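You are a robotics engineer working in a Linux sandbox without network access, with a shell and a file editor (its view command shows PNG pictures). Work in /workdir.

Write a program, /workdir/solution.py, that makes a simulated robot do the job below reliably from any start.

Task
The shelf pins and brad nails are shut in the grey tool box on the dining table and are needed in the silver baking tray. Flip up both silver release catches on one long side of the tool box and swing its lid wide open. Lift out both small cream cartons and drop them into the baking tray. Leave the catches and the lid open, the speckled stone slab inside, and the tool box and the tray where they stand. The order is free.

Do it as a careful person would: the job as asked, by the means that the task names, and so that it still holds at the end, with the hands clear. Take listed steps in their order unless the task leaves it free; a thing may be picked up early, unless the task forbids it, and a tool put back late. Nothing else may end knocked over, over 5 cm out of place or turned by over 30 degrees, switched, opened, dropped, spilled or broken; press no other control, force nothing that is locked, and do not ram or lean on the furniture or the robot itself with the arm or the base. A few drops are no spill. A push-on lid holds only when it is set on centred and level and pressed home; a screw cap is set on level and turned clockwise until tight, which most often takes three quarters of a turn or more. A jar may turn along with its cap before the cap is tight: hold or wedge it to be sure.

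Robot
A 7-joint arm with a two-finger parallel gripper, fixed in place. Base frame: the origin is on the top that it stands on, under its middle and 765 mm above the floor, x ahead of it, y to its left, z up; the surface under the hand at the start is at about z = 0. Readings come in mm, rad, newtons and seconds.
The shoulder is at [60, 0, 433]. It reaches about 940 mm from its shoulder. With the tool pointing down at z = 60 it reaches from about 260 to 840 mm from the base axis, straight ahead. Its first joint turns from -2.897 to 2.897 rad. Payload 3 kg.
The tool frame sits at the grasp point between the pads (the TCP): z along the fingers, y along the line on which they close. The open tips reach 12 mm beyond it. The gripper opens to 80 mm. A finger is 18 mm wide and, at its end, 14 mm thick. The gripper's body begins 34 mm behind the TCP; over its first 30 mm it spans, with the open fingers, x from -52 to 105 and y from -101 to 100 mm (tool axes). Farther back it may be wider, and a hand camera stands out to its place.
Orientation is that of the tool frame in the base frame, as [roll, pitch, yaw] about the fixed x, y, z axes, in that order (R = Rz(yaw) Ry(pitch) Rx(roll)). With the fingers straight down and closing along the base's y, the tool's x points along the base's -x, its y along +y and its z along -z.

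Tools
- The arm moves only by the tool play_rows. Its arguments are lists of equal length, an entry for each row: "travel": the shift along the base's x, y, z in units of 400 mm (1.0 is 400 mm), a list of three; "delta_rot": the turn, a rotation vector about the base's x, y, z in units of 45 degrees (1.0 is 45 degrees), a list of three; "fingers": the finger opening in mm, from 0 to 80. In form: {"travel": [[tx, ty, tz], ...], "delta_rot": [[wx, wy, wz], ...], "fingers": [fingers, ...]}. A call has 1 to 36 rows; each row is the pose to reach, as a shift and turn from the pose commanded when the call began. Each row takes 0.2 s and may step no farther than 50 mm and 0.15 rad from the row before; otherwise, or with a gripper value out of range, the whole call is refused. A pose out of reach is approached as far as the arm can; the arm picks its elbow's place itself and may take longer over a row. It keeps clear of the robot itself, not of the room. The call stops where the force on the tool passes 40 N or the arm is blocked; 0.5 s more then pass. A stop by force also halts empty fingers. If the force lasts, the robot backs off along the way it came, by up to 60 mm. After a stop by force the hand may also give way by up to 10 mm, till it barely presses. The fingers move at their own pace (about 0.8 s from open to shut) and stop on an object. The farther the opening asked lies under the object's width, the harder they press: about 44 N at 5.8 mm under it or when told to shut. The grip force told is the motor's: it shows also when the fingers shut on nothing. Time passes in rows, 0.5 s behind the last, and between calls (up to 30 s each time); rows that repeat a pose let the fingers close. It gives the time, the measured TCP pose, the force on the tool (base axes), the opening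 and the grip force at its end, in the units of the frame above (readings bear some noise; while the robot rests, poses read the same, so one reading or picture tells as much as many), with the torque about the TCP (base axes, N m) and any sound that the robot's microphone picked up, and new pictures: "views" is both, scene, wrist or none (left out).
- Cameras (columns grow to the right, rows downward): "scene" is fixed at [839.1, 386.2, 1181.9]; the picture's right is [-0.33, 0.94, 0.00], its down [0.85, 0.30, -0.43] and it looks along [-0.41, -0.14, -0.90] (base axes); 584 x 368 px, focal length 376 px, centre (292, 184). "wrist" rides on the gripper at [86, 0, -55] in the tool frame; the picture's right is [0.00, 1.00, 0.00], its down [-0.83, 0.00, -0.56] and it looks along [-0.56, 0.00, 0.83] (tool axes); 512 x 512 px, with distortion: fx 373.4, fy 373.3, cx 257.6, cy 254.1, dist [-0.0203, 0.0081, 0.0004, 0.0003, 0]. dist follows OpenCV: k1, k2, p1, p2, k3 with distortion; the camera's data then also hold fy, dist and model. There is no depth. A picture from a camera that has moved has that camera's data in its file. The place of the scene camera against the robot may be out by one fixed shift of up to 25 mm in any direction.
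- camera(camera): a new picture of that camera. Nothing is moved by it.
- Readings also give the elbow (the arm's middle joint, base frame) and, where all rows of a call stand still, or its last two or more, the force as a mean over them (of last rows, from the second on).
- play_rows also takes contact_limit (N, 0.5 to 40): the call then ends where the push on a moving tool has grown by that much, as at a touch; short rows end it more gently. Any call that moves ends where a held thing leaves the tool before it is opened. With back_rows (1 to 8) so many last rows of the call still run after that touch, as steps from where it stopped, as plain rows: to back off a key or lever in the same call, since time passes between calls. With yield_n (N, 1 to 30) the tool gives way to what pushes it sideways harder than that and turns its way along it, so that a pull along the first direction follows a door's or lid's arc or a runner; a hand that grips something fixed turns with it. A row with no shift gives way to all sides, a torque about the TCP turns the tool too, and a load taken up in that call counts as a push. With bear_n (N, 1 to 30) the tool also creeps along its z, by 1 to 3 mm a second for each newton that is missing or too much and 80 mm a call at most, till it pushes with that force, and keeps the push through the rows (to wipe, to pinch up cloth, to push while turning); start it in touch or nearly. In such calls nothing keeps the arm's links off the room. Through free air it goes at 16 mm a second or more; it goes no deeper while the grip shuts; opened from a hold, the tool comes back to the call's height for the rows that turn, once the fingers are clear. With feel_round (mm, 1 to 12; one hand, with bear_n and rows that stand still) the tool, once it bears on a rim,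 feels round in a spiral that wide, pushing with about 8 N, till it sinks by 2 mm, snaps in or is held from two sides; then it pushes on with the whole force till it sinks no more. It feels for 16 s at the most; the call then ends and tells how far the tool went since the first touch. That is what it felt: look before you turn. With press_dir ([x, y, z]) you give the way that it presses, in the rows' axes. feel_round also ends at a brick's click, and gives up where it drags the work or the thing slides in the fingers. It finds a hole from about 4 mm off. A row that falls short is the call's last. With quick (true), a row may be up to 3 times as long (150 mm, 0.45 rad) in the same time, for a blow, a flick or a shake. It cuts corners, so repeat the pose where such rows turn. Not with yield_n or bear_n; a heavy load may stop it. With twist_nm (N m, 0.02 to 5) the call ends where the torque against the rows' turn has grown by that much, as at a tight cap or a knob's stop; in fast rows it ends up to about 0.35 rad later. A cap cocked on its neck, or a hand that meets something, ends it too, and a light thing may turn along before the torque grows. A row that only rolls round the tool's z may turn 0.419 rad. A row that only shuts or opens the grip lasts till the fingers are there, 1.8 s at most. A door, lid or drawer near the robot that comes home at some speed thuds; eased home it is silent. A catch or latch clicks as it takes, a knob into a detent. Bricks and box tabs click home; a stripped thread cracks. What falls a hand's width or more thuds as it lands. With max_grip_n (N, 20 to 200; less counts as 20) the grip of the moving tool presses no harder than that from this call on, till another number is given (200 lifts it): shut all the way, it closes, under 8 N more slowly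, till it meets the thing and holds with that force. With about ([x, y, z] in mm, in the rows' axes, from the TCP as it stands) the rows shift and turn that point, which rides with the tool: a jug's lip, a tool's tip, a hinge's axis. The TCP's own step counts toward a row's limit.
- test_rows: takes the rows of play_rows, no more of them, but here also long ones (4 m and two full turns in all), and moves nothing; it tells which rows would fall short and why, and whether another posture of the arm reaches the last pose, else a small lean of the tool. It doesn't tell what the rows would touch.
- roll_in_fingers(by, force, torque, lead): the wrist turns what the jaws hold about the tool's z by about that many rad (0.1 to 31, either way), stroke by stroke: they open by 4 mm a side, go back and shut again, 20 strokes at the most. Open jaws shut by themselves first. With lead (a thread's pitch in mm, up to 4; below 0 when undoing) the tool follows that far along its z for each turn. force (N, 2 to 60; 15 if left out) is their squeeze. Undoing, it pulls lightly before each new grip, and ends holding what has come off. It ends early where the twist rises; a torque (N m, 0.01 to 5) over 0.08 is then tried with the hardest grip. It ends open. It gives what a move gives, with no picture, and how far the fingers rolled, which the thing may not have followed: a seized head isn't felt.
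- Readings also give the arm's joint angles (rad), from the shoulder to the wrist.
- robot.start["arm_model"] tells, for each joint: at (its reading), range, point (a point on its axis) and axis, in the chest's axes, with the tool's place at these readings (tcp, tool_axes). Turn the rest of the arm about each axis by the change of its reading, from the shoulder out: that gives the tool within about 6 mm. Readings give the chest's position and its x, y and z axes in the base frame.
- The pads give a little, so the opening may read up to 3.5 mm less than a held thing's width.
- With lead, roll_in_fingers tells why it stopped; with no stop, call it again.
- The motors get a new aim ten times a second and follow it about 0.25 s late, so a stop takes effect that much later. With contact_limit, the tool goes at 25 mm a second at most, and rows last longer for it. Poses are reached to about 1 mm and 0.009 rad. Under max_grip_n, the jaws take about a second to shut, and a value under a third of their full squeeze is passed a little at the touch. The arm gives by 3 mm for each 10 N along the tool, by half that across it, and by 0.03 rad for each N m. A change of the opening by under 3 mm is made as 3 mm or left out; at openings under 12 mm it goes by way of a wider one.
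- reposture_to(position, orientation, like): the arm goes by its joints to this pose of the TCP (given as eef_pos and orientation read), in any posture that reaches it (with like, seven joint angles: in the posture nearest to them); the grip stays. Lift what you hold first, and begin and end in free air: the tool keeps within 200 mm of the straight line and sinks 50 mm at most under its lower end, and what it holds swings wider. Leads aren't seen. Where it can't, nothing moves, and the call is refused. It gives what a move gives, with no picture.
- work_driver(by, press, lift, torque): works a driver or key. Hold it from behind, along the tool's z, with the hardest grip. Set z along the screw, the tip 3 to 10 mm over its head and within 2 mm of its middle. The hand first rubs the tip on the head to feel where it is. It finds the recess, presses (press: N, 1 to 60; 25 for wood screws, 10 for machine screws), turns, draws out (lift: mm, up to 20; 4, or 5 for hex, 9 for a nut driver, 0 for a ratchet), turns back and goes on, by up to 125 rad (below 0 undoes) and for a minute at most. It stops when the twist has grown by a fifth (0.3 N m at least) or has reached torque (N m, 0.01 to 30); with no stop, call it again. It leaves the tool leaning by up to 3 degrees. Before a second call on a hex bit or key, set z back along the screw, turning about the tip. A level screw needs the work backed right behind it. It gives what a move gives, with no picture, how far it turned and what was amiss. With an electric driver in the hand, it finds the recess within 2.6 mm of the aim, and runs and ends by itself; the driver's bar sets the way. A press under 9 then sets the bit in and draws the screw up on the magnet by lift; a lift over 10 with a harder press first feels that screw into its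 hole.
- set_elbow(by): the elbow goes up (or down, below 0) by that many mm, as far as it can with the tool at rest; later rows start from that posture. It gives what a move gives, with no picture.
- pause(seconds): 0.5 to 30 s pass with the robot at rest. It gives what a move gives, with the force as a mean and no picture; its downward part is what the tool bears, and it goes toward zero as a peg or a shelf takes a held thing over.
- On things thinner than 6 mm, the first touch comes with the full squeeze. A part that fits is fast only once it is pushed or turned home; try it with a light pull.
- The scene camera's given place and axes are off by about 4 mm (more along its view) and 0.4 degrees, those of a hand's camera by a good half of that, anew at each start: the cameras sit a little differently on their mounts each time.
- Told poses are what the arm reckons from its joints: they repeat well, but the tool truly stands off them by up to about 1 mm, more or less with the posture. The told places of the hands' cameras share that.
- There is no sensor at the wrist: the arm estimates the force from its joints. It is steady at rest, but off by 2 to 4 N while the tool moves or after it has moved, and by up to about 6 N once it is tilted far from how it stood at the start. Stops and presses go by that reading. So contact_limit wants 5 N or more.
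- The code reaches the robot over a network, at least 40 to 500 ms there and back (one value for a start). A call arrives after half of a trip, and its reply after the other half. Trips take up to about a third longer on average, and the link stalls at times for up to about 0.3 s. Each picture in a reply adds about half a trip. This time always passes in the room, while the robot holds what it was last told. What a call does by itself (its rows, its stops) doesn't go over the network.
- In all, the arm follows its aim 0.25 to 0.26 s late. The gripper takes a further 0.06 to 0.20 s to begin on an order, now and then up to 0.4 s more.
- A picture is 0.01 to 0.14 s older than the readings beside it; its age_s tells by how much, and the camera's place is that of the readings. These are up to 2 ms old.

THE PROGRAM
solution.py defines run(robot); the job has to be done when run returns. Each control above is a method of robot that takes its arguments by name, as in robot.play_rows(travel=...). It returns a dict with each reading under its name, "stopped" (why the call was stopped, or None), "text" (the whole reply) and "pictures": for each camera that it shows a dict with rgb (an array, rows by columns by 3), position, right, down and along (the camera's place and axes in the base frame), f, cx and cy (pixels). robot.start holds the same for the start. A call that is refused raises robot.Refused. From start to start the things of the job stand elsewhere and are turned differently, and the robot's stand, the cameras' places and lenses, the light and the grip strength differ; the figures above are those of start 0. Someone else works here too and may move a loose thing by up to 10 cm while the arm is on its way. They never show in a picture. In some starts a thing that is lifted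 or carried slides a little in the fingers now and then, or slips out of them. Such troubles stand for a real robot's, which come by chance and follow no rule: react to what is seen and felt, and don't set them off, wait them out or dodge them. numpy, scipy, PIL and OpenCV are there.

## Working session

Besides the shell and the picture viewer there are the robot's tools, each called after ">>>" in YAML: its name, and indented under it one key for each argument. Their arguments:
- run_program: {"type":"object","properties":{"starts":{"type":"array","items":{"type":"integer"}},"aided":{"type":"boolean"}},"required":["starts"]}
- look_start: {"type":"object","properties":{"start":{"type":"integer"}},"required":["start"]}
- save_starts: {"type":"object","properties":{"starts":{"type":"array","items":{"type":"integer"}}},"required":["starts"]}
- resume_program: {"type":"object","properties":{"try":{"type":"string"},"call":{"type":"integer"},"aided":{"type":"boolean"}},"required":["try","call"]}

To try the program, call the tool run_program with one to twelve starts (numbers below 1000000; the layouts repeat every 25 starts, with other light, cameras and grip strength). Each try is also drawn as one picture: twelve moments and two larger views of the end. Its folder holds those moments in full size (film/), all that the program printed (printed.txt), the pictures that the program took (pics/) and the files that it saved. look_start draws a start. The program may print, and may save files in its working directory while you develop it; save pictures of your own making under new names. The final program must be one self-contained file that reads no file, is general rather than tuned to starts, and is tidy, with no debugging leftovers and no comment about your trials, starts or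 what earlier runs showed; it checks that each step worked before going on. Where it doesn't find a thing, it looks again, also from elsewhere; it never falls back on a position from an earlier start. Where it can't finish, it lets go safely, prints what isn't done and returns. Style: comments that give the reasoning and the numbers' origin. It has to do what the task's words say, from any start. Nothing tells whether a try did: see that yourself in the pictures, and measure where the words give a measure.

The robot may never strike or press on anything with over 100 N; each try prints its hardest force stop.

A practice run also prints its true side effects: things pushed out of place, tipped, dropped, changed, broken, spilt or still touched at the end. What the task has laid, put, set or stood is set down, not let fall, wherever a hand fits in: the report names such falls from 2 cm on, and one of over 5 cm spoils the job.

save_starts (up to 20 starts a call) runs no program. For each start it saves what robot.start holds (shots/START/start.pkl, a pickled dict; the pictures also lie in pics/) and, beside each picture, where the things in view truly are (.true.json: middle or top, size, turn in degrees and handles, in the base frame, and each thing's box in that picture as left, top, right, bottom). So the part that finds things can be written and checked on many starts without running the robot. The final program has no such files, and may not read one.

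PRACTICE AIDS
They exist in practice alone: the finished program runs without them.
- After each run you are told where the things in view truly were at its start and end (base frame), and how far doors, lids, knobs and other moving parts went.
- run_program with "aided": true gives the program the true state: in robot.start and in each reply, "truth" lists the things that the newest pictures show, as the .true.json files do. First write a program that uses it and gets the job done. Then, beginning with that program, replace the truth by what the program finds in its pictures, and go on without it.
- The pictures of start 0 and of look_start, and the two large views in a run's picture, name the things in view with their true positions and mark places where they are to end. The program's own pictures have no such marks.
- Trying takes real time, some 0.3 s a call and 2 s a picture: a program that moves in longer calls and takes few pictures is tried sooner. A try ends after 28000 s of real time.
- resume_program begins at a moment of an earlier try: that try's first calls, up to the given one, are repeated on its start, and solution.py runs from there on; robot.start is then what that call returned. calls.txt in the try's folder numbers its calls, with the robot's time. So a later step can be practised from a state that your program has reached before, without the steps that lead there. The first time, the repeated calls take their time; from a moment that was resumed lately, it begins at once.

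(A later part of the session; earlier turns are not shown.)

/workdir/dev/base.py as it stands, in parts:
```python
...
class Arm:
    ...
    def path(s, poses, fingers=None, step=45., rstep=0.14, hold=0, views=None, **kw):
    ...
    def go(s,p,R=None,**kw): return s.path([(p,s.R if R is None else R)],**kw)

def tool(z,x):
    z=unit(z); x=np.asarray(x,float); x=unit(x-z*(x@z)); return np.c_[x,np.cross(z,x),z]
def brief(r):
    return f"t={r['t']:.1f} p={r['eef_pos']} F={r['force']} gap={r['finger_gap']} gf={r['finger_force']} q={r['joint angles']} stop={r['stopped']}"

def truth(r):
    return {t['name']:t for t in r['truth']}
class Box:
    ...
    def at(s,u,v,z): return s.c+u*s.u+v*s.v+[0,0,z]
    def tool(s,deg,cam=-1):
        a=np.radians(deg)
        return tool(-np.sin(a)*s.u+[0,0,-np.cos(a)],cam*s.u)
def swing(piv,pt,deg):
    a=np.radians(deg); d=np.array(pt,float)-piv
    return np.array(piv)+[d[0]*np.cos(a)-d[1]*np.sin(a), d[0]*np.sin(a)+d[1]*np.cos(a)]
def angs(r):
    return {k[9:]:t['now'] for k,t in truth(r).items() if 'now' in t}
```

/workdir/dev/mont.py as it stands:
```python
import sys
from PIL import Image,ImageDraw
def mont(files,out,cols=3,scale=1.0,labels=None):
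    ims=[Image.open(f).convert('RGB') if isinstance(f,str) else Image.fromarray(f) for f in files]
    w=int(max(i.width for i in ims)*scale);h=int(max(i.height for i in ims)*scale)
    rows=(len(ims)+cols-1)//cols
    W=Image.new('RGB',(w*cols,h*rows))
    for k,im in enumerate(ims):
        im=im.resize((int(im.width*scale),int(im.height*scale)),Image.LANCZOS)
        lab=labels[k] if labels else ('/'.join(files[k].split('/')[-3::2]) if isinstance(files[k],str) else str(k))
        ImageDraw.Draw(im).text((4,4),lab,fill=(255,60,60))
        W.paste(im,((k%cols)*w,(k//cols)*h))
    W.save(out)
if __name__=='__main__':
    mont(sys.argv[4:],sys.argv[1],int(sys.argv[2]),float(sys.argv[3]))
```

```bash
cd /workdir && cut -c1-260 runs/005_start13/printed.txt | head -18; ls runs/005_start13/pics | grep png | tr '\n' ' '; P=runs/005_start13/pics; python3 dev/mont.py v/m.png 4 0.85 $(ls $P/*wrist.png | tail -n 14 | sed -n '2p;4p;6p;8p;10,14p') $(ls $P/*scene.png | tail -n 9 | sed -n '1p;4p;9p')
```

```text
dict_keys(['stopped', 'text', 'taken', 'truth', 'pictures']) taken
t=59.3 p=[571.9, 150.0, 220.0] F=[0.8, 0.1, 0.7] gap=80.1 gf=0.1 q=[0.599, 0.639, -0.421, 1.745, 0.354, 1.443, 0.01] stop=None
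t=60.9 p=[547.6, 150.1, 160.7] F=[0.7, 1.6, 1.6] gap=80.1 gf=0.1 q=[0.627, 0.695, -0.414, 1.838, 0.396, 1.307, -0.014] stop=None
t=63.0 p=[527.5, 150.5, 134.6] F=[1.7, 1.3, 2.6] gap=80.1 gf=0.1 q=[0.635, 0.703, -0.396, 1.908, 0.414, 1.229, -0.024] stop=None
t=65.2 p=[527.6, 151.0, 134.6] F=[2.7, 4.1, 2.2] gap=70.0 gf=20.9 q=[0.635, 0.702, -0.394, 1.909, 0.415, 1.225, -0.028] stop=None
5 t=67.0 p=[526.2, 150.8, 152.6] F=[0.6, 5.8, -2.8] gap=70.0 gf=21.1 q=[0.646, 0.651, -0.405, 1.941, 0.401, 1.225, -0.014] stop=None [-0.04, -0.02, 0.13] {'left catch': 100.0, 'right catch': 100.0, 'lid': 4.8} None
15 t=69.9 p=[517.8, 150.6, 191.1] F=[1.1, 6.2, -3.3] gap=70.0 gf=21.0 q=[0.672, 0.538, -0.426, 2.005, 0.361, 1.244, 0.016] stop=None [0.08, 0.1, 0.07] {'left catch': 100.0, 'right catch': 100.0, 'lid': 15.4} None
30 t=72.8 p=[493.6, 149.9, 242.5] F=[0.6, 5.4, -3.6] gap=70.0 gf=20.9 q=[0.721, 0.344, -0.454, 2.138, 0.291, 1.234, 0.079] stop=None [0.15, 0.19, -0.19] {'left catch': 100.0, 'right catch': 100.0, 'lid': 30.7} None
45 t=75.7 p=[456.7, 149.6, 285.7] F=[0.3, 4.8, -4.3] gap=70.0 gf=21.0 q=[0.761, 0.129, -0.463, 2.285, 0.204, 1.222, 0.171] stop=None [-0.06, 0.23, -0.03] {'lid': 46.0} None
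60 t=78.6 p=[410.2, 149.1, 318.2] F=[0.3, 5.6, -4.2] gap=70.0 gf=21.1 q=[0.775, -0.089, -0.436, 2.438, 0.122, 1.22, 0.281] stop=None [0.0, 0.06, -0.03] {'left catch': 100.0, 'right catch': 100.0, 'lid': 61.3} None
75 t=81.5 p=[356.7, 148.9, 336.9] F=[0.7, 2.4, -11.8] gap=70.0 gf=20.6 q=[0.817, -0.321, -0.429, 2.609, 0.04, 1.204, 0.412] stop=None [0.06, 0.18, -0.07] {'left catch': 100.0, 'right catch': 100.0, 'lid': 76.6} None
90 t=84.4 p=[301.1, 149.6, 346.2] F=[0.8, -3.2, -18.4] gap=70.0 gf=21.1 q=[0.791, -0.536, -0.342, 2.768, 0.014, 1.211, 0.517] stop=None [-0.06, 0.12, -0.11] {'left catch': 100.0, 'right catch': 100.0, 'lid': 92.9} None
100 t=87.2 p=[263.5, 150.3, 338.9] F=[5.0, -1.1, -18.0] gap=70.0 gf=21.5 q=[0.799, -0.67, -0.3, 2.889, 0.007, 1.192, 0.59] stop=None [-0.05, 0.06, 0.04] {'left catch': 100.0, 'right catch': 100.0, 'lid': 101.4} None
104 t=89.6 p=[248.5, 150.3, 336.1] F=[6.9, -0.9, -13.5] gap=70.0 gf=20.8 q=[0.799, -0.724, -0.274, 2.934, 0.014, 1.19, 0.609] stop=None [-0.2, 0.17, -0.14] {'left catch': 100.0, 'right catch': 100.0, 'lid': 105.0} None
t=92.6 p=[248.8, 150.2, 337.3] F=[1.4, -0.3, 0.3] gap=79.9 gf=0.0 q=[0.798, -0.724, -0.272, 2.93, 0.014, 1.194, 0.611] stop=None {'left catch': 100.0, 'right catch': 100.0, 'lid': 105.0}
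t=94.4 p=[246.7, 150.5, 383.7] F=[0.4, 0.5, -1.2] gap=79.9 gf=0.1 q=[0.789, -0.806, -0.244, 2.855, 0.03, 1.351, 0.627] stop=None {'left catch': 100.0, 'right catch': 100.0, 'lid': 105.0}
t=96.8 p=[442.4, 149.2, 420.2] F=[1.1, 0.5, 0.2] gap=79.9 gf=0.1 q=[0.803, -0.099, -0.492, 2.162, 0.112, 1.564, 0.298] stop=None {'left catch': 100.0, 'right catch': 100.0, 'lid': 105.0}
t=98.7 p=[461.7, 150.9, 300.3] F=[1.7, -0.3, 0.7] gap=79.9 gf=0.1 q=[0.766, 0.143, -0.478, 2.229, 0.213, 1.307, 0.161] stop=None {'left catch': 100.0, 'right catch': 100.0, 'lid': 105.0}
042_scene.png 043_wrist.png 048_scene.png 048_wrist.png 049_scene.png 049_wrist.png 050_scene.png 050_wrist.png 051_scene.png 051_wrist.png 052_scene.png 052_wrist.png 053_scene.png 053_wrist.png 054_scene.png 054_wrist.png 055_scene.png 055_wrist.png 056_scene.png 056_wrist.png 057_scene.png 057_wrist.png 058_scene.png 058_wrist.png 059_scene.png 059_wrist.png 060_scene.png 060_wrist.png 062_scene.png 062_wrist.png 
```

View /workdir/v/m.png

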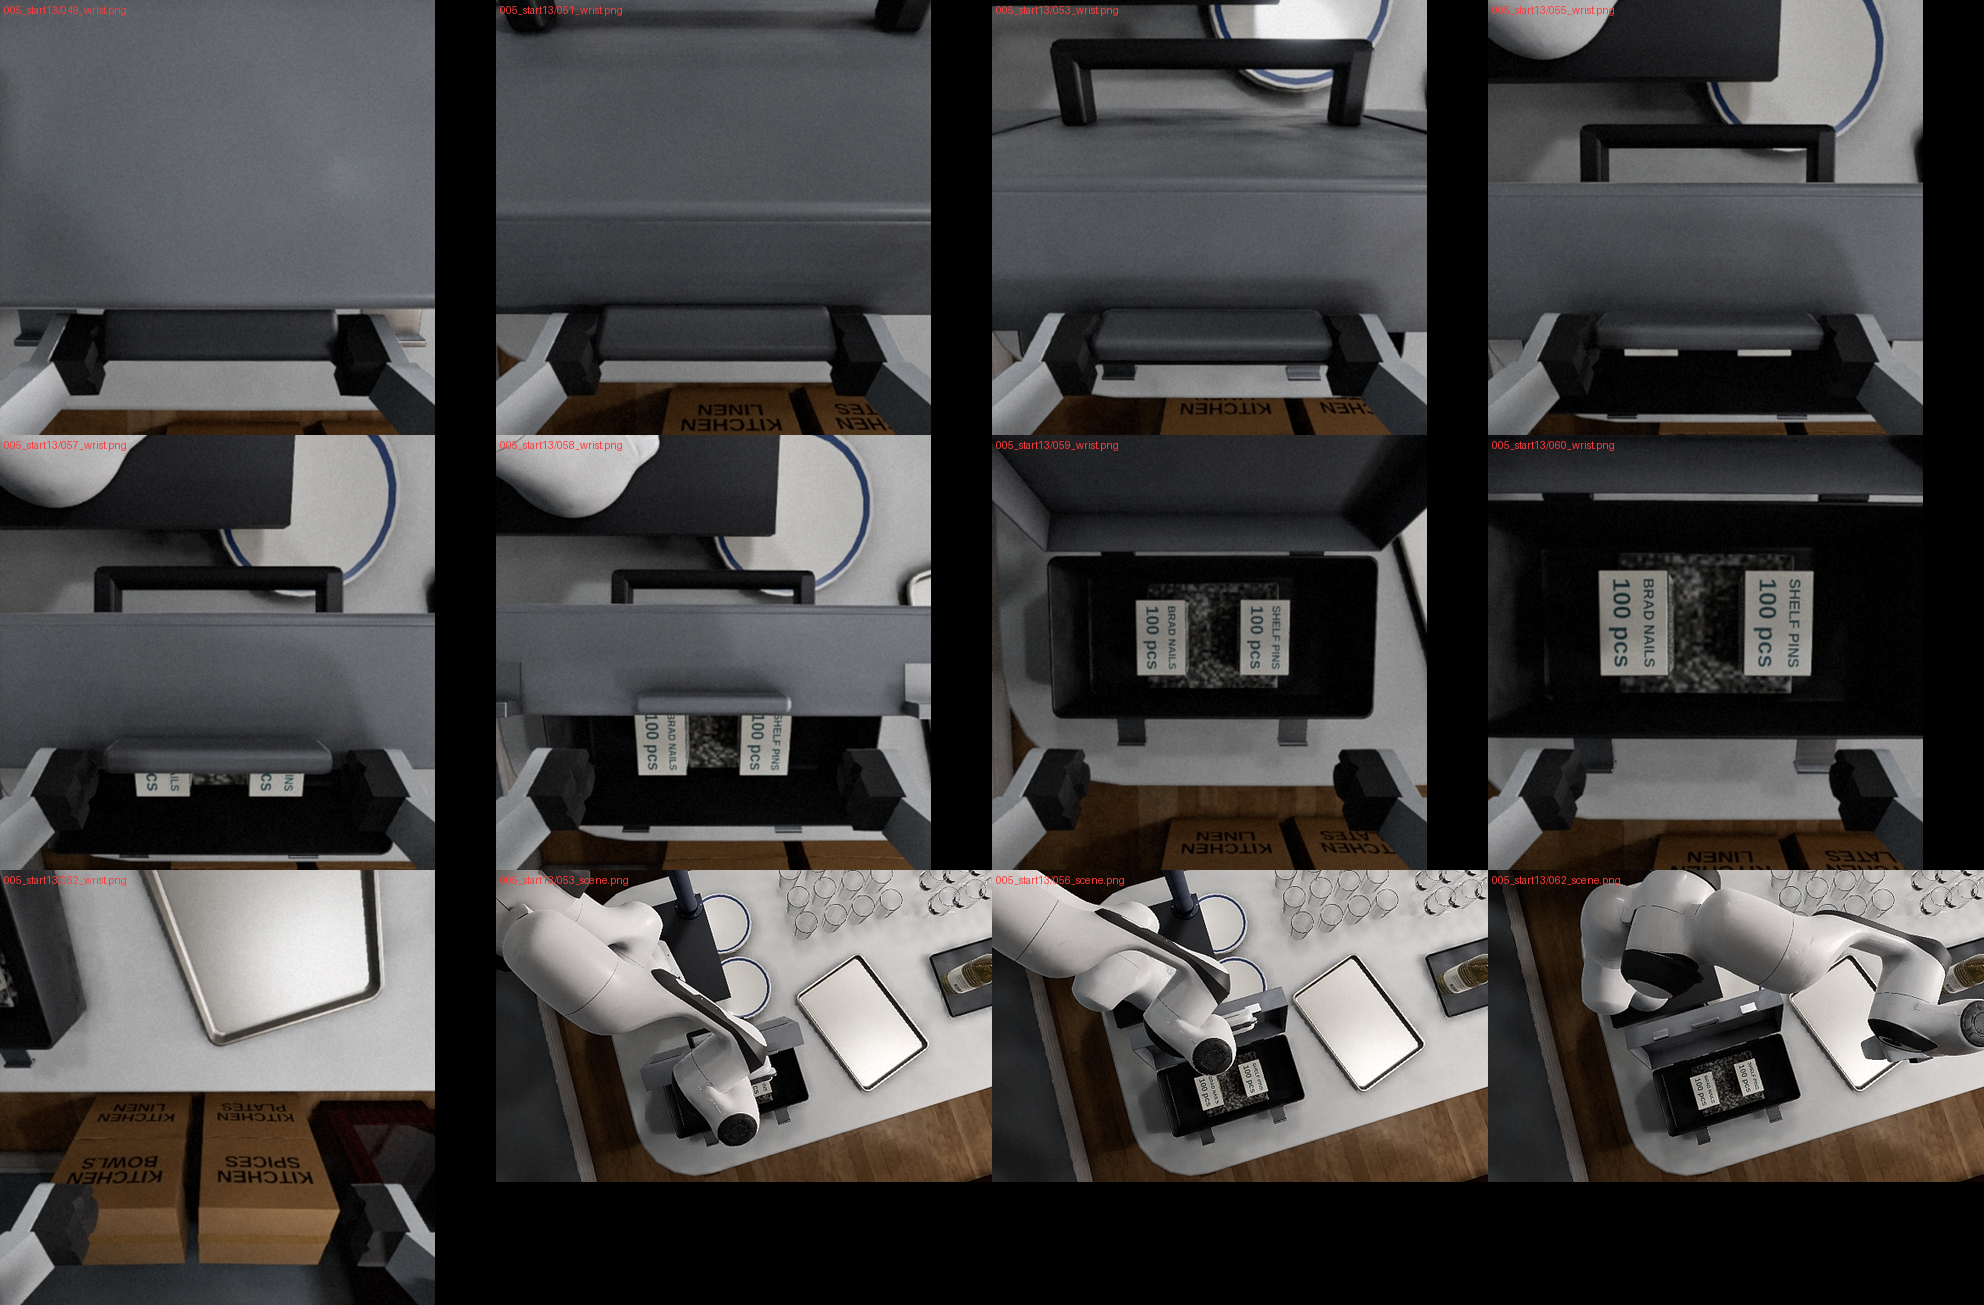

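```bash
cd /workdir && cat > dev/e4.py <<'EOF'
def run(robot):
    A=Arm(robot); B=Box(robot.start)
    R=B.tool(35)
    r=A.go(B.at(150,-112,320),R); print(brief(r))
    for v,stops in ((-112,(30,45,60)),(112,(70,))):
        r=A.go(B.at(150,v,200),R,fingers=60); print(brief(r))
        g=(118,136)
        r=A.path([(B.at(135,v,160),R),(B.at(g[0],v,g[1]),R)],step=15); print(brief(r))
        a0=0
        for a in stops:
            r=A.go(A.p,R,fingers=0,max_grip_n=20,hold=5); print(brief(r))
            P=[]
            for b in np.arange(a0+5,a+1,5):
                u,z=swing((104,91),g,-b); P.append((B.at(u,v,z),R))
            a0=a
            r=A.path(P); print(a,brief(r))
            r=A.go(A.p,R,fingers=60,hold=4,views='wrist'); print(brief(r),angs(r),r['text'].split('\n')[-1])
            if angs(r)[('left' if v<0 else 'right')+' catch']>90 or angs(r)[('left' if v<0 else 'right')+' catch']<5: break
        r=A.go(B.at(160,v,220),R,views='wrist'); print(brief(r),angs(r))
    r=A.go(B.at(150,0,200),R,fingers=80); print(brief(r))
    g=np.array((116,137.)); c=np.array((111,133.5))
    r=A.path([(B.at(135,0,160),R),(B.at(g[0],0,g[1]),R)],step=15); print(brief(r))
    r=A.go(A.p,R,fingers=0,max_grip_n=30,hold=5); print(brief(r))
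    piv=(-102,125)
    a0=0
    for a in (15,30,45,60,70,80,90,98,103):
        P=[]
        for b in np.linspace(a0,a,4)[1:]:
            u,z=swing(piv,c,b)+swing((0,0),g-c,b*0.05); P.append((B.at(u,0,z),B.tool(35-b*0.05)))
        a0=a
        r=A.path(P,step=12,views='scene',hold=2); print(a,brief(r),angs(r),truth(r)['tool box lid']['pivot'])
        if r['stopped']: break
    r=A.go(A.p,fingers=80,hold=2,views='both'); print(brief(r),angs(r))
    r=A.go(A.p+[0,0,50]); print(brief(r))
    r=A.go(B.at(30,0,420),B.tool(30),views='both'); print(brief(r),angs(r))
    print(truth(r))
EOF
cat dev/base.py dev/e4.py > solution.py
```

```text
(no output)
```

>>> run_program:
  starts: [0,11]
  aided: true

```text
start 0: the program ran to its end; ended at 43 s after 27 calls; force stops 1, the hardest at 40 N; side effects: none; picture: runs/006_start0/film.png
truly, at the start (base frame, mm): tool box left catch middle [703.0, -47.0, 115.0], turned to 0.0 degrees (shut 0.0, open 100.0); tool box right catch middle [703.0, 177.0, 115.0], turned to 0.0 degrees (shut 0.0, open 100.0); tool box lid middle [592.0, 65.0, 170.0], turned to -0.0 degrees (shut 0.0, open 105.0); baking tray middle [526.0, 611.0, 9.0], turned -4.0 degrees
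truly, at the end (base frame, mm): tool box left catch middle [717.0, -48.0, 104.0], turned to 39.6 degrees (shut 0.0, open 100.0); tool box right catch middle [704.0, 176.0, 115.0], turned to 0.0 degrees (shut 0.0, open 100.0); tool box lid middle [593.0, 63.0, 170.0], turned to -0.0 degrees (shut 0.0, open 105.0); baking tray middle [526.0, 611.0, 9.0], turned -4.0 degrees; tool box middle [591.0, 63.0, 62.0], turned 90.0 degrees
truly, parts that move: tool box left catch turns from 0 (shut) to 100 (open) degrees: 0 at the start, 0 to 39.6 on the way, 39.6 at the end; tool box right catch turns from 0 (shut) to 100 (open) degrees: 0 at the start, 0 to 0 on the way, 0 at the end; tool box lid turns from 0 (shut) to 105 (open) degrees: -0 at the start, -0 to 0.3 on the way, -0 at the end
1.408, 0.113, 0.454, 0.0, 1.881, 0.197] stop=None {'left catch': 30.7, 'right catch': 0.0, 'lid': -0.0}
t=31.9 p=[727.4, 100.8, 177.1] F=[-0.9, 2.1, 0.2] gap=80.0 gf=0.1 q=[0.098, 1.37, 0.099, 0.463, -0.012, 1.909, 0.147] stop=None
t=33.5 p=[705.4, 65.6, 136.6] F=[-0.5, 0.8, 0.5] gap=80.0 gf=0.0 q=[0.037, 1.166, 0.089, 0.946, -0.024, 1.641, 0.103] stop=None
t=35.2 p=[705.5, 65.3, 136.7] F=[-1.1, 0.7, 1.3] gap=69.8 gf=26.5 q=[0.037, 1.162, 0.087, 0.949, -0.024, 1.637, 0.103] stop=None
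15 t=37.5 p=[695.4, 65.1, 189.8] F=[-3.9, 0.6, -18.9] gap=69.8 gf=26.2 q=[0.028, 1.0, 0.093, 1.107, -0.017, 1.637, 0.106] stop=None {'right catch': -0.0, 'lid': 0.3} [485.0, 65.0, 121.0]
30 t=38.6 p=[695.3, 65.9, 208.0] F=[-0.1, 1.4, -0.7] gap=50.2 gf=0.0 q=[0.028, 0.958, 0.093, 1.134, -0.016, 1.639, 0.11] stop=stopped in row 3: the force on the tool passed its limit at 40 N (the readings are from after the stop); the commanded pose is now the measured one {'right catch': 0.0, 'lid': -0.0} [489.0, 63.0, 125.0]
t=40.3 p=[694.6, 65.4, 205.5] F=[-0.3, 0.8, 1.5] gap=80.0 gf=0.1 q=[0.028, 0.965, 0.093, 1.129, -0.016, 1.642, 0.11] stop=None {'left catch': 39.6, 'right catch': 0.0, 'lid': -0.0}
t=41.4 p=[694.6, 65.6, 255.1] F=[-1.3, 1.5, -0.3] gap=80.0 gf=0.0 q=[0.026, 0.897, 0.094, 1.121, -0.012, 1.717, 0.112] stop=None
t=43.0 p=[619.2, 65.6, 420.2] F=[-1.2, 1.9, 0.5] gap=80.0 gf=0.0 q=[0.009, 0.405, 0.108, 1.501, 0.017, 1.756, 0.122] stop=None {'left catch': 39.6, 'right catch': 0.0, 'lid': -0.0}
{'tool box left catch': {'name': 'tool box left catch', 'centre': [717.0, -48.0, 104.0], 'handles': [[730.0, -48.0, 113.0]], 'moves': 'turns', 'axis': [0.0, 1.0, 0.0], 'pivot': [695.0, -48.0, 91.0], 'now': 39.6, 'shut_open': [0.0, 100.0]}, 'tool box right catch': {'name': 'tool box right catch', 'centre': [704.0, 176.0, 115.0], 'handles': [[707.0, 176.0, 131.0]], 'moves': 'turns', 'axis': [0.0, 1.0, 0.0], 'pivot': [694.0, 176.0, 91.0], 'now': 0.0, 'shut_open': [0.0, 100.0]}, 'tool box lid': {'name': 'tool box lid', 'centre': [593.0, 63.0, 170.0], 'handles': [[701.0, 64.0, 133.0]], 'moves': 'turns', 'axis': [0.0, -1.0, 0.0], 'pivot': [489.0, 63.0, 125.0], 'now': -0.0, 'shut_open': [0.0, 105.0]}, 'baking tray': {'name': 'baking tray', 'centre': [526.0, 611.0, 9.0], 'size': [390.0, 270.0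, 18.0], 'yaw': -4.0, 'tilt': 0, 'foot_top_z': [0.0, 18.0]}, 'tool box': {'name': 'tool box', 'centre': [591.0, 63.0, 62.0], 'size': [400.0, 200.0, 123.0], 'yaw': 90.0, 'tilt': 0, 'foot_top_z': [0.0, 123.0]}}

start 11: the program ran to its end; ended at 60 s after 34 calls; force stops 0; side effects: none; picture: runs/006_start11/film.png
truly, at the start (base frame, mm): tool box left catch middle [377.0, -323.0, 115.0], turned to 0.0 degrees (shut 0.0, open 100.0); tool box right catch middle [535.0, -165.0, 115.0], turned to 0.0 degrees (shut 0.0, open 100.0); tool box lid middle [378.0, -165.0, 170.0], turned to -0.0 degrees (shut 0.0, open 105.0); baking tray middle [712.0, 310.0, 9.0], turned -50.0 degrees
truly, at the end (base frame, mm): tool box left catch middle [388.0, -335.0, 94.0], turned to 61.6 degrees (shut 0.0, open 100.0); tool box right catch middle [547.0, -177.0, 89.0], turned to 72.1 degrees (shut 0.0, open 100.0); tool box lid middle [254.0, -42.0, 213.0], turned to 105.0 degrees (shut 0.0, open 105.0); shelf pin box middle [426.0, -115.0, 54.0], turned -45.0 degrees; baking tray middle [712.0, 310.0, 9.0], turned -50.0 degrees; brad nail box middle [327.0, -214.0, 54.0], turned -45.0 degrees; tool box middle [376.0, -164.0, 62.0], turned 45.0 degrees; quartz offcut middle [376.0, -164.0, 14.0], turned -135.0 degrees
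truly, parts that move: tool box left catch turns from 0 (shut) to 100 (open) degrees: 0 at the start, 0 to 61.6 on the way, 61.6 at the end; tool box right catch turns from 0 (shut) to 100 (open) degrees: 0 at the start, 0 to 72.1 on the way, 72.1 at the end; tool box lid turns from 0 (shut) to 105 (open) degrees: -0 at the start, -0 to 105 on the way, 105 at the end
 {'left catch': 61.5, 'right catch': 71.9, 'lid': 90.0} [304.0, -92.0, 125.0]
98 t=53.2 p=[280.1, -68.0, 339.0] F=[2.2, 2.1, 10.3] gap=69.9 gf=27.3 q=[-0.862, -0.606, 0.431, 2.815, 0.354, 1.436, 0.075] stop=None {'left catch': 61.5, 'right catch': 72.0, 'lid': 98.0} [304.0, -92.0, 125.0]
103 t=54.8 p=[267.8, -55.4, 335.2] F=[2.3, -0.6, 11.8] gap=69.9 gf=27.8 q=[-0.829, -0.677, 0.429, 2.873, 0.38, 1.442, 0.077] stop=None {'left catch': 61.5, 'right catch': 72.0, 'lid': 102.9} [304.0, -92.0, 125.0]
t=56.6 p=[267.6, -55.2, 335.1] F=[3.5, -2.8, 0.1] gap=80.0 gf=0.1 q=[-0.826, -0.682, 0.428, 2.875, 0.38, 1.44, 0.079] stop=None {'left catch': 61.6, 'right catch': 72.1, 'lid': 105.0}
t=57.6 p=[267.5, -54.8, 381.4] F=[3.6, -0.2, -1.3] gap=80.0 gf=0.1 q=[-0.819, -0.75, 0.377, 2.796, 0.342, 1.597, 0.096] stop=None
t=59.9 p=[397.2, -186.1, 419.7] F=[2.9, 0.5, -2.4] gap=80.0 gf=0.1 q=[-0.941, -0.162, 0.363, 2.232, 0.15, 1.581, 0.15] stop=None {'left catch': 61.6, 'right catch': 72.1, 'lid': 105.0}
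{'tool box left catch': {'name': 'tool box left catch', 'centre': [388.0, -335.0, 94.0], 'handles': [[399.0, -346.0, 99.0]], 'moves': 'turns', 'axis': [0.71, 0.71, 0.0], 'pivot': [370.0, -317.0, 91.0], 'now': 61.6, 'shut_open': [0.0, 100.0]}, 'tool box right catch': {'name': 'tool box right catch', 'centre': [547.0, -177.0, 89.0], 'handles': [[558.0, -188.0, 91.0]], 'moves': 'turns', 'axis': [0.71, 0.71, 0.0], 'pivot': [529.0, -159.0, 91.0], 'now': 72.1, 'shut_open': [0.0, 100.0]}, 'tool box lid': {'name': 'tool box lid', 'centre': [254.0, -42.0, 213.0], 'handles': [[260.0, -48.0, 327.0]], 'moves': 'turns', 'axis': [-0.71, -0.71, 0.0], 'pivot': [304.0, -92.0, 125.0], 'now': 105.0, 'shut_open': [0.0, 105.0]}, 'shelf pin box': {'name': 'shelf pin box', 'centre': [426.0, -115.0, 54.0], 'size': [100.0, 65.0, 60.0], 'yaw': -45.0, 'tilt': 0, 'foot_top_z': [24.0, 84.0]}, 'baking tray': {'name': 'baking tray', 'centre': [712.0, 310.0, 9.0], 'size': [390.0, 270.0, 18.0], 'yaw': -50.0, 'tilt': 0, 'foot_top_z': [0.0, 18.0]}, 'brad nail box': {'name': 'brad nail box', 'centre': [327.0, -214.0, 54.0], 'size': [100.0, 65.0, 60.0], 'yaw': -45.0, 'tilt': 0, 'foot_top_z': [24.0, 84.0]}, 'tool box': {'name': 'tool box', 'centre': [376.0, -164.0, 62.0], 'size': [400.0, 200.0, 123.0], 'yaw': 45.0, 'tilt': 0, 'foot_top_z': [0.0, 123.0]}, 'quartz offcut': {'name': 'quartz offcut', 'centre': [376.0, -164.0, 14.0], 'size': [200.0, 160.0, 20.0], 'yaw': -135.0, 'tilt': 0, 'foot_top_z': [4.0, 24.0]}}
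```

```bash
cd /workdir; for d in $(ls -d runs/* | tail -n 2); do echo $d; cut -c1-270 $d/printed.txt; done
```

```text
runs/006_start0
t=3.5 p=[727.2, -37.3, 326.5] F=[0.5, 1.6, 1.3] gap=80.0 gf=0.1 q=[0.028, 1.187, -0.284, 0.428, 0.201, 2.129, -0.108] stop=None
t=4.7 p=[733.7, -43.3, 242.6] F=[-0.2, -0.1, 1.5] gap=60.1 gf=0.1 q=[-0.016, 1.251, -0.129, 0.511, 0.079, 1.977, -0.087] stop=None
t=6.9 p=[707.4, -47.5, 136.0] F=[-0.1, 1.7, 1.6] gap=60.1 gf=0.0 q=[-0.035, 1.171, -0.052, 0.932, 0.01, 1.649, -0.07] stop=None
t=8.7 p=[707.6, -46.4, 135.9] F=[-2.5, 5.0, 2.2] gap=40.0 gf=17.7 q=[-0.033, 1.171, -0.052, 0.935, 0.012, 1.646, -0.07] stop=None
30 t=10.5 p=[726.9, -46.5, 125.2] F=[-1.1, 5.6, 1.8] gap=40.0 gf=18.1 q=[-0.044, 1.438, -0.051, 0.468, 0.014, 1.843, -0.068] stop=None
t=12.7 p=[725.4, -47.8, 124.1] F=[0.0, 2.8, 1.1] gap=60.1 gf=0.1 q=[-0.038, 1.382, -0.058, 0.572, 0.012, 1.794, -0.066] stop=None {'left catch': 27.6, 'right catch': 0.0, 'lid': -0.0} chest axes: [[1.0, 0.0, 0.0], [0.0, 1.0, 0.0], [0.0, 0.0, 1.0]]
t=14.5 p=[724.4, -46.7, 124.2] F=[-0.2, 3.1, 1.2] gap=40.0 gf=17.4 q=[-0.045, 1.492, -0.056, 0.37, 0.017, 1.89, -0.07] stop=None
45 t=15.3 p=[724.4, -46.8, 124.1] F=[-0.4, 3.5, 1.1] gap=40.0 gf=17.4 q=[-0.047, 1.492, -0.054, 0.372, 0.017, 1.89, -0.07] stop=None
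t=16.9 p=[723.9, -48.0, 124.3] F=[1.0, 0.6, 1.5] gap=59.8 gf=0.0 q=[-0.049, 1.506, -0.056, 0.346, 0.017, 1.902, -0.072] stop=None {'left catch': 27.5, 'right catch': 0.0, 'lid': -0.0} chest axes: [[1.0, 0.0, 0.0], [0.0, 1.0, 0.0], [0.0, 0.0, 1.0]]
t=18.9 p=[724.5, -47.0, 123.7] F=[0.1, 4.6, 1.3] gap=40.0 gf=17.7 q=[-0.049, 1.524, -0.054, 0.312, 0.017, 1.911, -0.068] stop=None
60 t=19.7 p=[725.3, -46.9, 122.7] F=[-0.9, 4.2, 3.9] gap=40.0 gf=18.6 q=[-0.044, 1.433, -0.056, 0.483, 0.019, 1.836, -0.07] stop=None
t=21.3 p=[725.8, -47.8, 121.6] F=[-1.2, 0.0, 0.6] gap=59.8 gf=0.2 q=[-0.042, 1.408, -0.052, 0.531, 0.009, 1.81, -0.065] stop=None {'left catch': 30.7, 'right catch': 0.0, 'lid': -0.0} chest axes: [[1.0, 0.0, 0.0], [0.0, 1.0, 0.0], [0.0, 0.0, 1.0]]
t=22.3 p=[729.5, -47.2, 143.8] F=[-0.7, 2.3, 0.4] gap=59.8 gf=0.1 q=[-0.04, 1.363, -0.056, 0.555, 0.016, 1.824, -0.068] stop=None {'left catch': 30.7, 'right catch': 0.0, 'lid': -0.0}
t=23.7 p=[731.8, 46.1, 167.5] F=[-0.4, 2.0, 0.6] gap=59.8 gf=0.2 q=[0.061, 1.361, -0.01, 0.496, 0.04, 1.885, 0.058] stop=None
t=25.1 p=[727.3, 97.1, 165.2] F=[-0.4, 0.9, -0.7] gap=59.8 gf=0.1 q=[0.11, 1.389, 0.042, 0.452, 0.031, 1.895, 0.133] stop=None
t=27.1 p=[725.0, 96.5, 164.7] F=[0.1, 1.3, 2.2] gap=24.2 gf=0.1 q=[0.108, 1.407, 0.045, 0.426, 0.033, 1.918, 0.124] stop=None
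70 t=28.3 p=[718.5, 136.6, 150.2] F=[0.2, 2.1, 1.3] gap=0.3 gf=0.1 q=[0.15, 1.396, 0.073, 0.482, 0.035, 1.866, 0.187] stop=None
t=29.9 p=[718.1, 136.2, 149.9] F=[0.1, 0.9, -1.7] gap=60.5 gf=0.1 q=[0.136, 1.372, 0.112, 0.531, 0.0, 1.843, 0.194] stop=None {'left catch': 30.7, 'right catch': 0.0, 'lid': -0.0} chest axes: [[1.0, 0.0, 0.0], [0.0, 1.0, 0.0], [0.0, 0.0, 1.0]]
t=30.8 p=[718.7, 138.4, 152.9] F=[-0.1, 1.2, -0.1] gap=60.5 gf=0.0 q=[0.143, 1.408, 0.113, 0.454, 0.0, 1.881, 0.197] stop=None {'left catch': 30.7, 'right catch': 0.0, 'lid': -0.0}
t=31.9 p=[727.4, 100.8, 177.1] F=[-0.9, 2.1, 0.2] gap=80.0 gf=0.1 q=[0.098, 1.37, 0.099, 0.463, -0.012, 1.909, 0.147] stop=None
t=33.5 p=[705.4, 65.6, 136.6] F=[-0.5, 0.8, 0.5] gap=80.0 gf=0.0 q=[0.037, 1.166, 0.089, 0.946, -0.024, 1.641, 0.103] stop=None
t=35.2 p=[705.5, 65.3, 136.7] F=[-1.1, 0.7, 1.3] gap=69.8 gf=26.5 q=[0.037, 1.162, 0.087, 0.949, -0.024, 1.637, 0.103] stop=None
15 t=37.5 p=[695.4, 65.1, 189.8] F=[-3.9, 0.6, -18.9] gap=69.8 gf=26.2 q=[0.028, 1.0, 0.093, 1.107, -0.017, 1.637, 0.106] stop=None {'right catch': -0.0, 'lid': 0.3} [485.0, 65.0, 121.0]
30 t=38.6 p=[695.3, 65.9, 208.0] F=[-0.1, 1.4, -0.7] gap=50.2 gf=0.0 q=[0.028, 0.958, 0.093, 1.134, -0.016, 1.639, 0.11] stop=stopped in row 3: the force on the tool passed its limit at 40 N (the readings are from after the stop); the commanded pose is now the measured 
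t=40.3 p=[694.6, 65.4, 205.5] F=[-0.3, 0.8, 1.5] gap=80.0 gf=0.1 q=[0.028, 0.965, 0.093, 1.129, -0.016, 1.642, 0.11] stop=None {'left catch': 39.6, 'right catch': 0.0, 'lid': -0.0}
t=41.4 p=[694.6, 65.6, 255.1] F=[-1.3, 1.5, -0.3] gap=80.0 gf=0.0 q=[0.026, 0.897, 0.094, 1.121, -0.012, 1.717, 0.112] stop=None
t=43.0 p=[619.2, 65.6, 420.2] F=[-1.2, 1.9, 0.5] gap=80.0 gf=0.0 q=[0.009, 0.405, 0.108, 1.501, 0.017, 1.756, 0.122] stop=None {'left catch': 39.6, 'right catch': 0.0, 'lid': -0.0}
{'tool box left catch': {'name': 'tool box left catch', 'centre': [717.0, -48.0, 104.0], 'handles': [[730.0, -48.0, 113.0]], 'moves': 'turns', 'axis': [0.0, 1.0, 0.0], 'pivot': [695.0, -48.0, 91.0], 'now': 39.6, 'shut_open': [0.0, 100.0]}, 'tool box right catch': {'name
runs/006_start11
t=2.2 p=[403.6, -349.4, 319.8] F=[2.5, -1.8, -0.7] gap=80.0 gf=0.1 q=[-1.052, 0.342, 0.286, 1.888, -0.08, 1.538, 0.066] stop=None
t=3.5 p=[402.1, -349.9, 200.3] F=[4.7, -0.4, -1.8] gap=60.0 gf=0.0 q=[-1.058, 0.545, 0.281, 1.93, -0.138, 1.309, 0.087] stop=None
t=5.1 p=[381.0, -326.0, 136.5] F=[3.2, -1.8, -0.8] gap=60.0 gf=0.1 q=[-1.068, 0.609, 0.279, 2.04, -0.176, 1.134, 0.124] stop=None
t=6.8 p=[380.7, -326.6, 136.3] F=[4.0, -2.7, -0.2] gap=40.0 gf=17.8 q=[-1.07, 0.609, 0.278, 2.039, -0.176, 1.134, 0.122] stop=None
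30 t=8.6 p=[395.2, -341.5, 124.0] F=[4.9, 0.5, 3.0] gap=40.0 gf=20.8 q=[-1.049, 0.686, 0.265, 1.937, -0.183, 1.173, 0.124] stop=None
t=10.5 p=[395.0, -341.4, 122.7] F=[3.0, -1.4, -1.7] gap=59.8 gf=0.1 q=[-1.052, 0.677, 0.265, 1.955, -0.183, 1.141, 0.122] stop=None {'left catch': 30.0, 'right catch': 0.0, 'lid': -0.0} chest axes: [[1.0, 0.0, 0.0], [0.0, 1.0, 0.0], [0.0, 0.0, 1.0]]
t=12.3 p=[394.9, -341.2, 122.3] F=[3.9, -0.3, 0.9] gap=40.0 gf=19.3 q=[-1.051, 0.682, 0.264, 1.946, -0.183, 1.155, 0.122] stop=None
45 t=13.5 p=[399.5, -346.1, 113.4] F=[2.7, 1.6, 3.3] gap=40.0 gf=19.2 q=[-1.04, 0.719, 0.257, 1.906, -0.187, 1.162, 0.124] stop=None
t=15.0 p=[399.5, -346.1, 113.4] F=[2.8, -0.5, 1.7] gap=60.0 gf=0.1 q=[-1.04, 0.719, 0.257, 1.908, -0.187, 1.162, 0.124] stop=None {'left catch': 44.1, 'right catch': 0.0, 'lid': -0.0} chest axes: [[1.0, 0.0, 0.0], [0.0, 1.0, 0.0], [0.0, 0.0, 1.0]]
t=16.8 p=[399.7, -346.3, 113.7] F=[3.6, -1.6, 0.0] gap=39.8 gf=18.6 q=[-1.042, 0.714, 0.257, 1.916, -0.188, 1.147, 0.124] stop=None
60 t=18.0 p=[403.4, -349.5, 101.5] F=[2.4, -3.1, 2.7] gap=40.0 gf=18.4 q=[-1.03, 0.759, 0.248, 1.869, -0.192, 1.164, 0.124] stop=None
t=19.5 p=[403.4, -349.6, 100.7] F=[3.1, -0.9, 0.2] gap=60.0 gf=0.1 q=[-1.031, 0.754, 0.248, 1.881, -0.192, 1.145, 0.124] stop=None {'left catch': 61.1, 'right catch': 0.0, 'lid': -0.0} chest axes: [[1.0, 0.0, 0.0], [0.0, 1.0, 0.0], [0.0, 0.0, 1.0]]
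t=20.7 p=[410.4, -356.8, 220.9] F=[2.8, -1.9, -0.2] gap=60.0 gf=0.0 q=[-1.04, 0.524, 0.269, 1.894, -0.124, 1.351, 0.084] stop=None {'left catch': 61.1, 'right catch': 0.0, 'lid': -0.0}
t=22.5 p=[560.9, -189.8, 199.6] F=[4.3, -2.6, -0.2] gap=60.0 gf=0.1 q=[-0.806, 0.672, 0.424, 1.77, -0.038, 1.33, 0.419] stop=None
t=24.0 p=[538.9, -169.6, 135.3] F=[3.0, -2.3, 0.2] gap=60.0 gf=0.0 q=[-0.785, 0.724, 0.398, 1.881, -0.049, 1.154, 0.415] stop=None
t=25.8 p=[539.6, -169.1, 136.5] F=[7.5, -3.0, -0.6] gap=39.8 gf=19.1 q=[-0.785, 0.723, 0.4, 1.881, -0.049, 1.154, 0.415] stop=None
70 t=29.1 p=[562.8, -192.7, 93.9] F=[7.9, -1.2, 2.5] gap=40.0 gf=19.5 q=[-0.747, 0.885, 0.353, 1.698, -0.077, 1.18, 0.401] stop=None
t=30.7 p=[561.4, -191.7, 92.6] F=[5.1, -2.1, 0.4] gap=60.0 gf=0.1 q=[-0.747, 0.885, 0.353, 1.705, -0.077, 1.176, 0.401] stop=None {'left catch': 61.2, 'right catch': 71.6, 'lid': -0.0} chest axes: [[1.0, 0.0, 0.0], [0.0, 1.0, 0.0], [0.0, 0.0, 1.0]]
t=31.9 p=[568.5, -198.6, 219.9] F=[4.6, -1.8, -1.3] gap=60.0 gf=0.0 q=[-0.803, 0.654, 0.422, 1.731, -0.033, 1.372, 0.41] stop=None {'left catch': 61.2, 'right catch': 71.6, 'lid': -0.0}
t=33.1 p=[482.0, -269.8, 199.9] F=[4.0, -0.3, 0.5] gap=80.0 gf=0.0 q=[-0.927, 0.574, 0.346, 1.901, -0.066, 1.297, 0.248] stop=None
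t=34.6 p=[458.0, -246.0, 137.5] F=[4.2, -0.9, 0.5] gap=80.0 gf=0.0 q=[-0.939, 0.639, 0.349, 2.009, -0.099, 1.136, 0.265] stop=None
t=36.4 p=[457.8, -245.9, 137.5] F=[2.8, 0.1, 0.5] gap=69.9 gf=27.0 q=[-0.932, 0.637, 0.346, 2.009, -0.103, 1.138, 0.276] stop=None
15 t=38.5 p=[451.6, -239.8, 191.3] F=[4.4, -0.5, -3.7] gap=69.9 gf=27.2 q=[-0.953, 0.487, 0.372, 2.08, -0.052, 1.19, 0.251] stop=None {'right catch': 71.7, 'lid': 14.7} [304.0, -92.0, 125.0]
30 t=40.7 p=[434.9, -223.3, 242.5] F=[3.0, -1.8, -5.0] gap=69.9 gf=26.9 q=[-0.969, 0.312, 0.394, 2.182, 0.007, 1.237, 0.223] stop=None {'right catch': 71.7, 'lid': 29.8} [304.0, -92.0, 125.0]
45 t=42.9 p=[409.6, -197.6, 286.4] F=[1.9, -5.2, -4.4] gap=69.9 gf=27.7 q=[-0.974, 0.127, 0.41, 2.292, 0.08, 1.297, 0.19] stop=None {'right catch': 71.8, 'lid': 45.1} [304.0, -92.0, 125.0]
60 t=45.1 p=[378.0, -165.8, 317.9] F=[3.6, -5.8, 2.1] gap=69.9 gf=27.1 q=[-0.962, -0.075, 0.414, 2.428, 0.155, 1.333, 0.15] stop=None {'right catch': 71.8, 'lid': 59.8} [304.0, -92.0, 125.0]
70 t=47.2 p=[353.6, -141.3, 332.6] F=[2.0, -5.3, 1.4] gap=69.9 gf=27.5 q=[-0.939, -0.216, 0.408, 2.527, 0.206, 1.36, 0.124] stop=None {'left catch': 61.4, 'right catch': 71.9, 'lid': 69.9} [304.0, -92.0, 125.0]
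80 t=49.5 p=[327.6, -115.5, 340.7] F=[5.5, -2.3, 5.4] gap=69.9 gf=27.5 q=[-0.956, -0.361, 0.45, 2.627, 0.269, 1.393, 0.091] stop=None {'left catch': 61.4, 'right catch': 71.9, 'lid': 80.0} [304.0, -92.0, 125.0]
90 t=51.6 p=[301.4, -89.1, 342.5] F=[2.3, -2.3, 8.7] gap=69.9 gf=27.1 q=[-0.908, -0.503, 0.438, 2.733, 0.316, 1.415, 0.077] stop=None {'left catch': 61.5, 'right catch': 71.9, 'lid': 90.0} [304.0, -92.0, 125.0]
98 t=53.2 p=[280.1, -68.0, 339.0] F=[2.2, 2.1, 10.3] gap=69.9 gf=27.3 q=[-0.862, -0.606, 0.431, 2.815, 0.354, 1.436, 0.075] stop=None {'left catch': 61.5, 'right catch': 72.0, 'lid': 98.0} [304.0, -92.0, 125.0]
103 t=54.8 p=[267.8, -55.4, 335.2] F=[2.3, -0.6, 11.8] gap=69.9 gf=27.8 q=[-0.829, -0.677, 0.429, 2.873, 0.38, 1.442, 0.077] stop=None {'left catch': 61.5, 'right catch': 72.0, 'lid': 102.9} [304.0, -92.0, 125.0]
t=56.6 p=[267.6, -55.2, 335.1] F=[3.5, -2.8, 0.1] gap=80.0 gf=0.1 q=[-0.826, -0.682, 0.428, 2.875, 0.38, 1.44, 0.079] stop=None {'left catch': 61.6, 'right catch': 72.1, 'lid': 105.0}
t=57.6 p=[267.5, -54.8, 381.4] F=[3.6, -0.2, -1.3] gap=80.0 gf=0.1 q=[-0.819, -0.75, 0.377, 2.796, 0.342, 1.597, 0.096] stop=None
t=59.9 p=[397.2, -186.1, 419.7] F=[2.9, 0.5, -2.4] gap=80.0 gf=0.1 q=[-0.941, -0.162, 0.363, 2.232, 0.15, 1.581, 0.15] stop=None {'left catch': 61.6, 'right catch': 72.1, 'lid': 105.0}
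{'tool box left catch': {'name': 'tool box left catch', 'centre': [388.0, -335.0, 94.0], 'handles': [[399.0, -346.0, 99.0]], 'moves': 'turns', 'axis': [0.71, 0.71, 0.0], 'pivot': [370.0, -317.0, 91.0], 'now': 61.6, 'shut_open': [0.0, 100.0]}, 'tool box right catch': {'n
```

```bash
cd /workdir && cat > dev/e5.py <<'EOF'
def run(robot):
    A=Arm(robot); B=Box(robot.start)
    r=A.go(B.at(130,0,330),B.tool(0)); print(brief(r))
    for off in (45,60,75,90,105,115):
        R=B.tool(0)
        A.go(B.at(99+off,0,200),R,fingers=40)
        r=A.go(B.at(99+off,0,100),R,contact_limit=6,step=10); print('cam side',off,r['eef_pos'],r['force'],r['stopped'])
        A.go(B.at(99+off,0,200),R)
    r=A.path([(B.at(130,0,330),B.tool(0)),(B.at(130,0,330),tool([0,0,-1],-B.v)),(B.at(130,0,330),B.tool(0,1))]); print(r['text'])
    for off in (14,22,30,38,46,54):
        R=B.tool(0,1)
        A.go(B.at(99+off,50,200),R,fingers=10)
        r=A.go(B.at(99+off,60,70),R,contact_limit=6,step=10); print('back side',off,r['eef_pos'],r['force'],r['stopped'])
        A.go(B.at(99+off,50,200),R)
    print(r['text'])
    r=A.go(B.at(500,0,300),B.tool(20,1)); print(r['text'], r['stopped'], r.keys())
    r=robot.play_rows(travel=[[-0.1,0,0]],delta_rot=[[0,0,0]],fingers=[10]); print(r['text'])
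    print(robot.test_rows(travel=[[0.5,0,0]],delta_rot=[[0,0,0]],fingers=[10]))
    print(robot.test_rows(travel=[[-0.1,0,0]],delta_rot=[[0,0,0]],fingers=[10]))
EOF
cat dev/base.py dev/e5.py > solution.py
```

```text
(no output)
```

>>> run_program:
  starts: [13]
  aided: true

```text
start 13: the program ran to its end; ended at 98 s after 42 calls; force stops 0; side effects: none; picture: runs/007_start13/film.png
truly, at the start (base frame, mm): tool box left catch middle [525.0, 38.0, 115.0], turned to 0.0 degrees (shut 0.0, open 100.0); tool box right catch middle [525.0, 262.0, 115.0], turned to 0.0 degrees (shut 0.0, open 100.0); tool box lid middle [414.0, 150.0, 170.0], turned to -0.0 degrees (shut 0.0, open 105.0); baking tray middle [335.0, 604.0, 9.0], turned 19.0 degrees
truly, at the end (base frame, mm): tool box left catch middle [525.0, 38.0, 115.0], turned to 0.1 degrees (shut 0.0, open 100.0); tool box right catch middle [525.0, 262.0, 115.0], turned to 0.1 degrees (shut 0.0, open 100.0); tool box lid middle [414.0, 150.0, 170.0], turned to -0.0 degrees (shut 0.0, open 105.0); shelf pin box middle [412.0, 220.0, 54.0], turned 0.0 degrees; baking tray middle [335.0, 604.0, 9.0], turned 19.0 degrees; tool box middle [412.0, 150.0, 62.0], turned 90.0 degrees
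truly, parts that move: tool box left catch turns from 0 (shut) to 100 (open) degrees: 0 at the start, 0 to 0.1 on the way, 0.1 at the end; tool box right catch turns from 0 (shut) to 100 (open) degrees: 0 at the start, 0 to 0.1 on the way, 0.1 at the end; tool box lid turns from 0 (shut) to 105 (open) degrees: -0 at the start, -0 to -0 on the way, -0 at the end
.323, 0.874, -0.162, 1.133, 0.176, 1.377, -2.993]
elbow: [343.9, 80.9, 572.8]
joints allow a turn about the tool's z of: [5.236, -0.698]
chest position: [0.1, -0.1, 432.9]
chest axes: [[1.0, 0.0, 0.0], [0.0, 1.0, 0.0], [0.0, 0.0, 1.0]]
{'stopped': None, 'text': 'would fall short: row 1 (row 1: the arm is stretched; short by 160.0 mm and 0.0 rad; no clear posture reaches the last pose from here)', 'would fall short': 'row 1 (row 1: the arm is stretched; short by 160.0 mm and 0.0 rad; no clear posture reaches the last pose from here)', 'truth': [{'name': 'tool box left catch', 'centre': [525.0, 38.0, 115.0], 'handles': [[528.0, 38.0, 131.0]], 'moves': 'turns', 'axis': [0.0, 1.0, 0.0], 'pivot': [515.0, 38.0, 91.0], 'now': 0.1, 'shut_open': [0.0, 100.0]}, {'name': 'tool box right catch', 'centre': [525.0, 262.0, 115.0], 'handles': [[528.0, 262.0, 131.0]], 'moves': 'turns', 'axis': [0.0, 1.0, 0.0], 'pivot': [515.0, 262.0, 91.0], 'now': 0.1, 'shut_open': [0.0, 100.0]}, {'name': 'tool box lid', 'centre': [414.0, 150.0, 170.0], 'handles': [[522.0, 150.0, 133.0]], 'moves': 'turns', 'axis': [0.0, -1.0, 0.0], 'pivot': [310.0, 150.0, 125.0], 'now': -0.0, 'shut_open': [0.0, 105.0]}, {'name': 'baking tray', 'centre': [335.0, 604.0, 9.0], 'size': [390.0, 270.0, 18.0], 'yaw': 19.0, 'tilt': 0, 'foot_top_z': [0.0, 18.0]}, {'name': 'tool box', 'centre': [412.0, 150.0, 62.0], 'size': [400.0, 200.0, 123.0], 'yaw': 90.0, 'tilt': 0, 'foot_top_z':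 [0.0, 123.0]}], 'pictures': {}}
{'stopped': None, 'text': 'every row is in reach', 'every row is in reach': '', 'truth': [{'name': 'tool box left catch', 'centre': [525.0, 38.0, 115.0], 'handles': [[528.0, 38.0, 131.0]], 'moves': 'turns', 'axis': [0.0, 1.0, 0.0], 'pivot': [515.0, 38.0, 91.0], 'now': 0.1, 'shut_open': [0.0, 100.0]}, {'name': 'tool box right catch', 'centre': [525.0, 262.0, 115.0], 'handles': [[528.0, 262.0, 131.0]], 'moves': 'turns', 'axis': [0.0, 1.0, 0.0], 'pivot': [515.0, 262.0, 91.0], 'now': 0.1, 'shut_open': [0.0, 100.0]}, {'name': 'tool box lid', 'centre': [414.0, 150.0, 170.0], 'handles': [[522.0, 150.0, 133.0]], 'moves': 'turns', 'axis': [0.0, -1.0, 0.0], 'pivot': [310.0, 150.0, 125.0], 'now': -0.0, 'shut_open': [0.0, 105.0]}, {'name': 'baking tray', 'centre': [335.0, 604.0, 9.0], 'size': [390.0, 270.0, 18.0], 'yaw': 19.0, 'tilt': 0, 'foot_top_z': [0.0, 18.0]}, {'name': 'tool box', 'centre': [412.0, 150.0, 62.0], 'size': [400.0, 200.0, 123.0], 'yaw': 90.0, 'tilt': 0, 'foot_top_z': [0.0, 123.0]}], 'pictures': {}}
```

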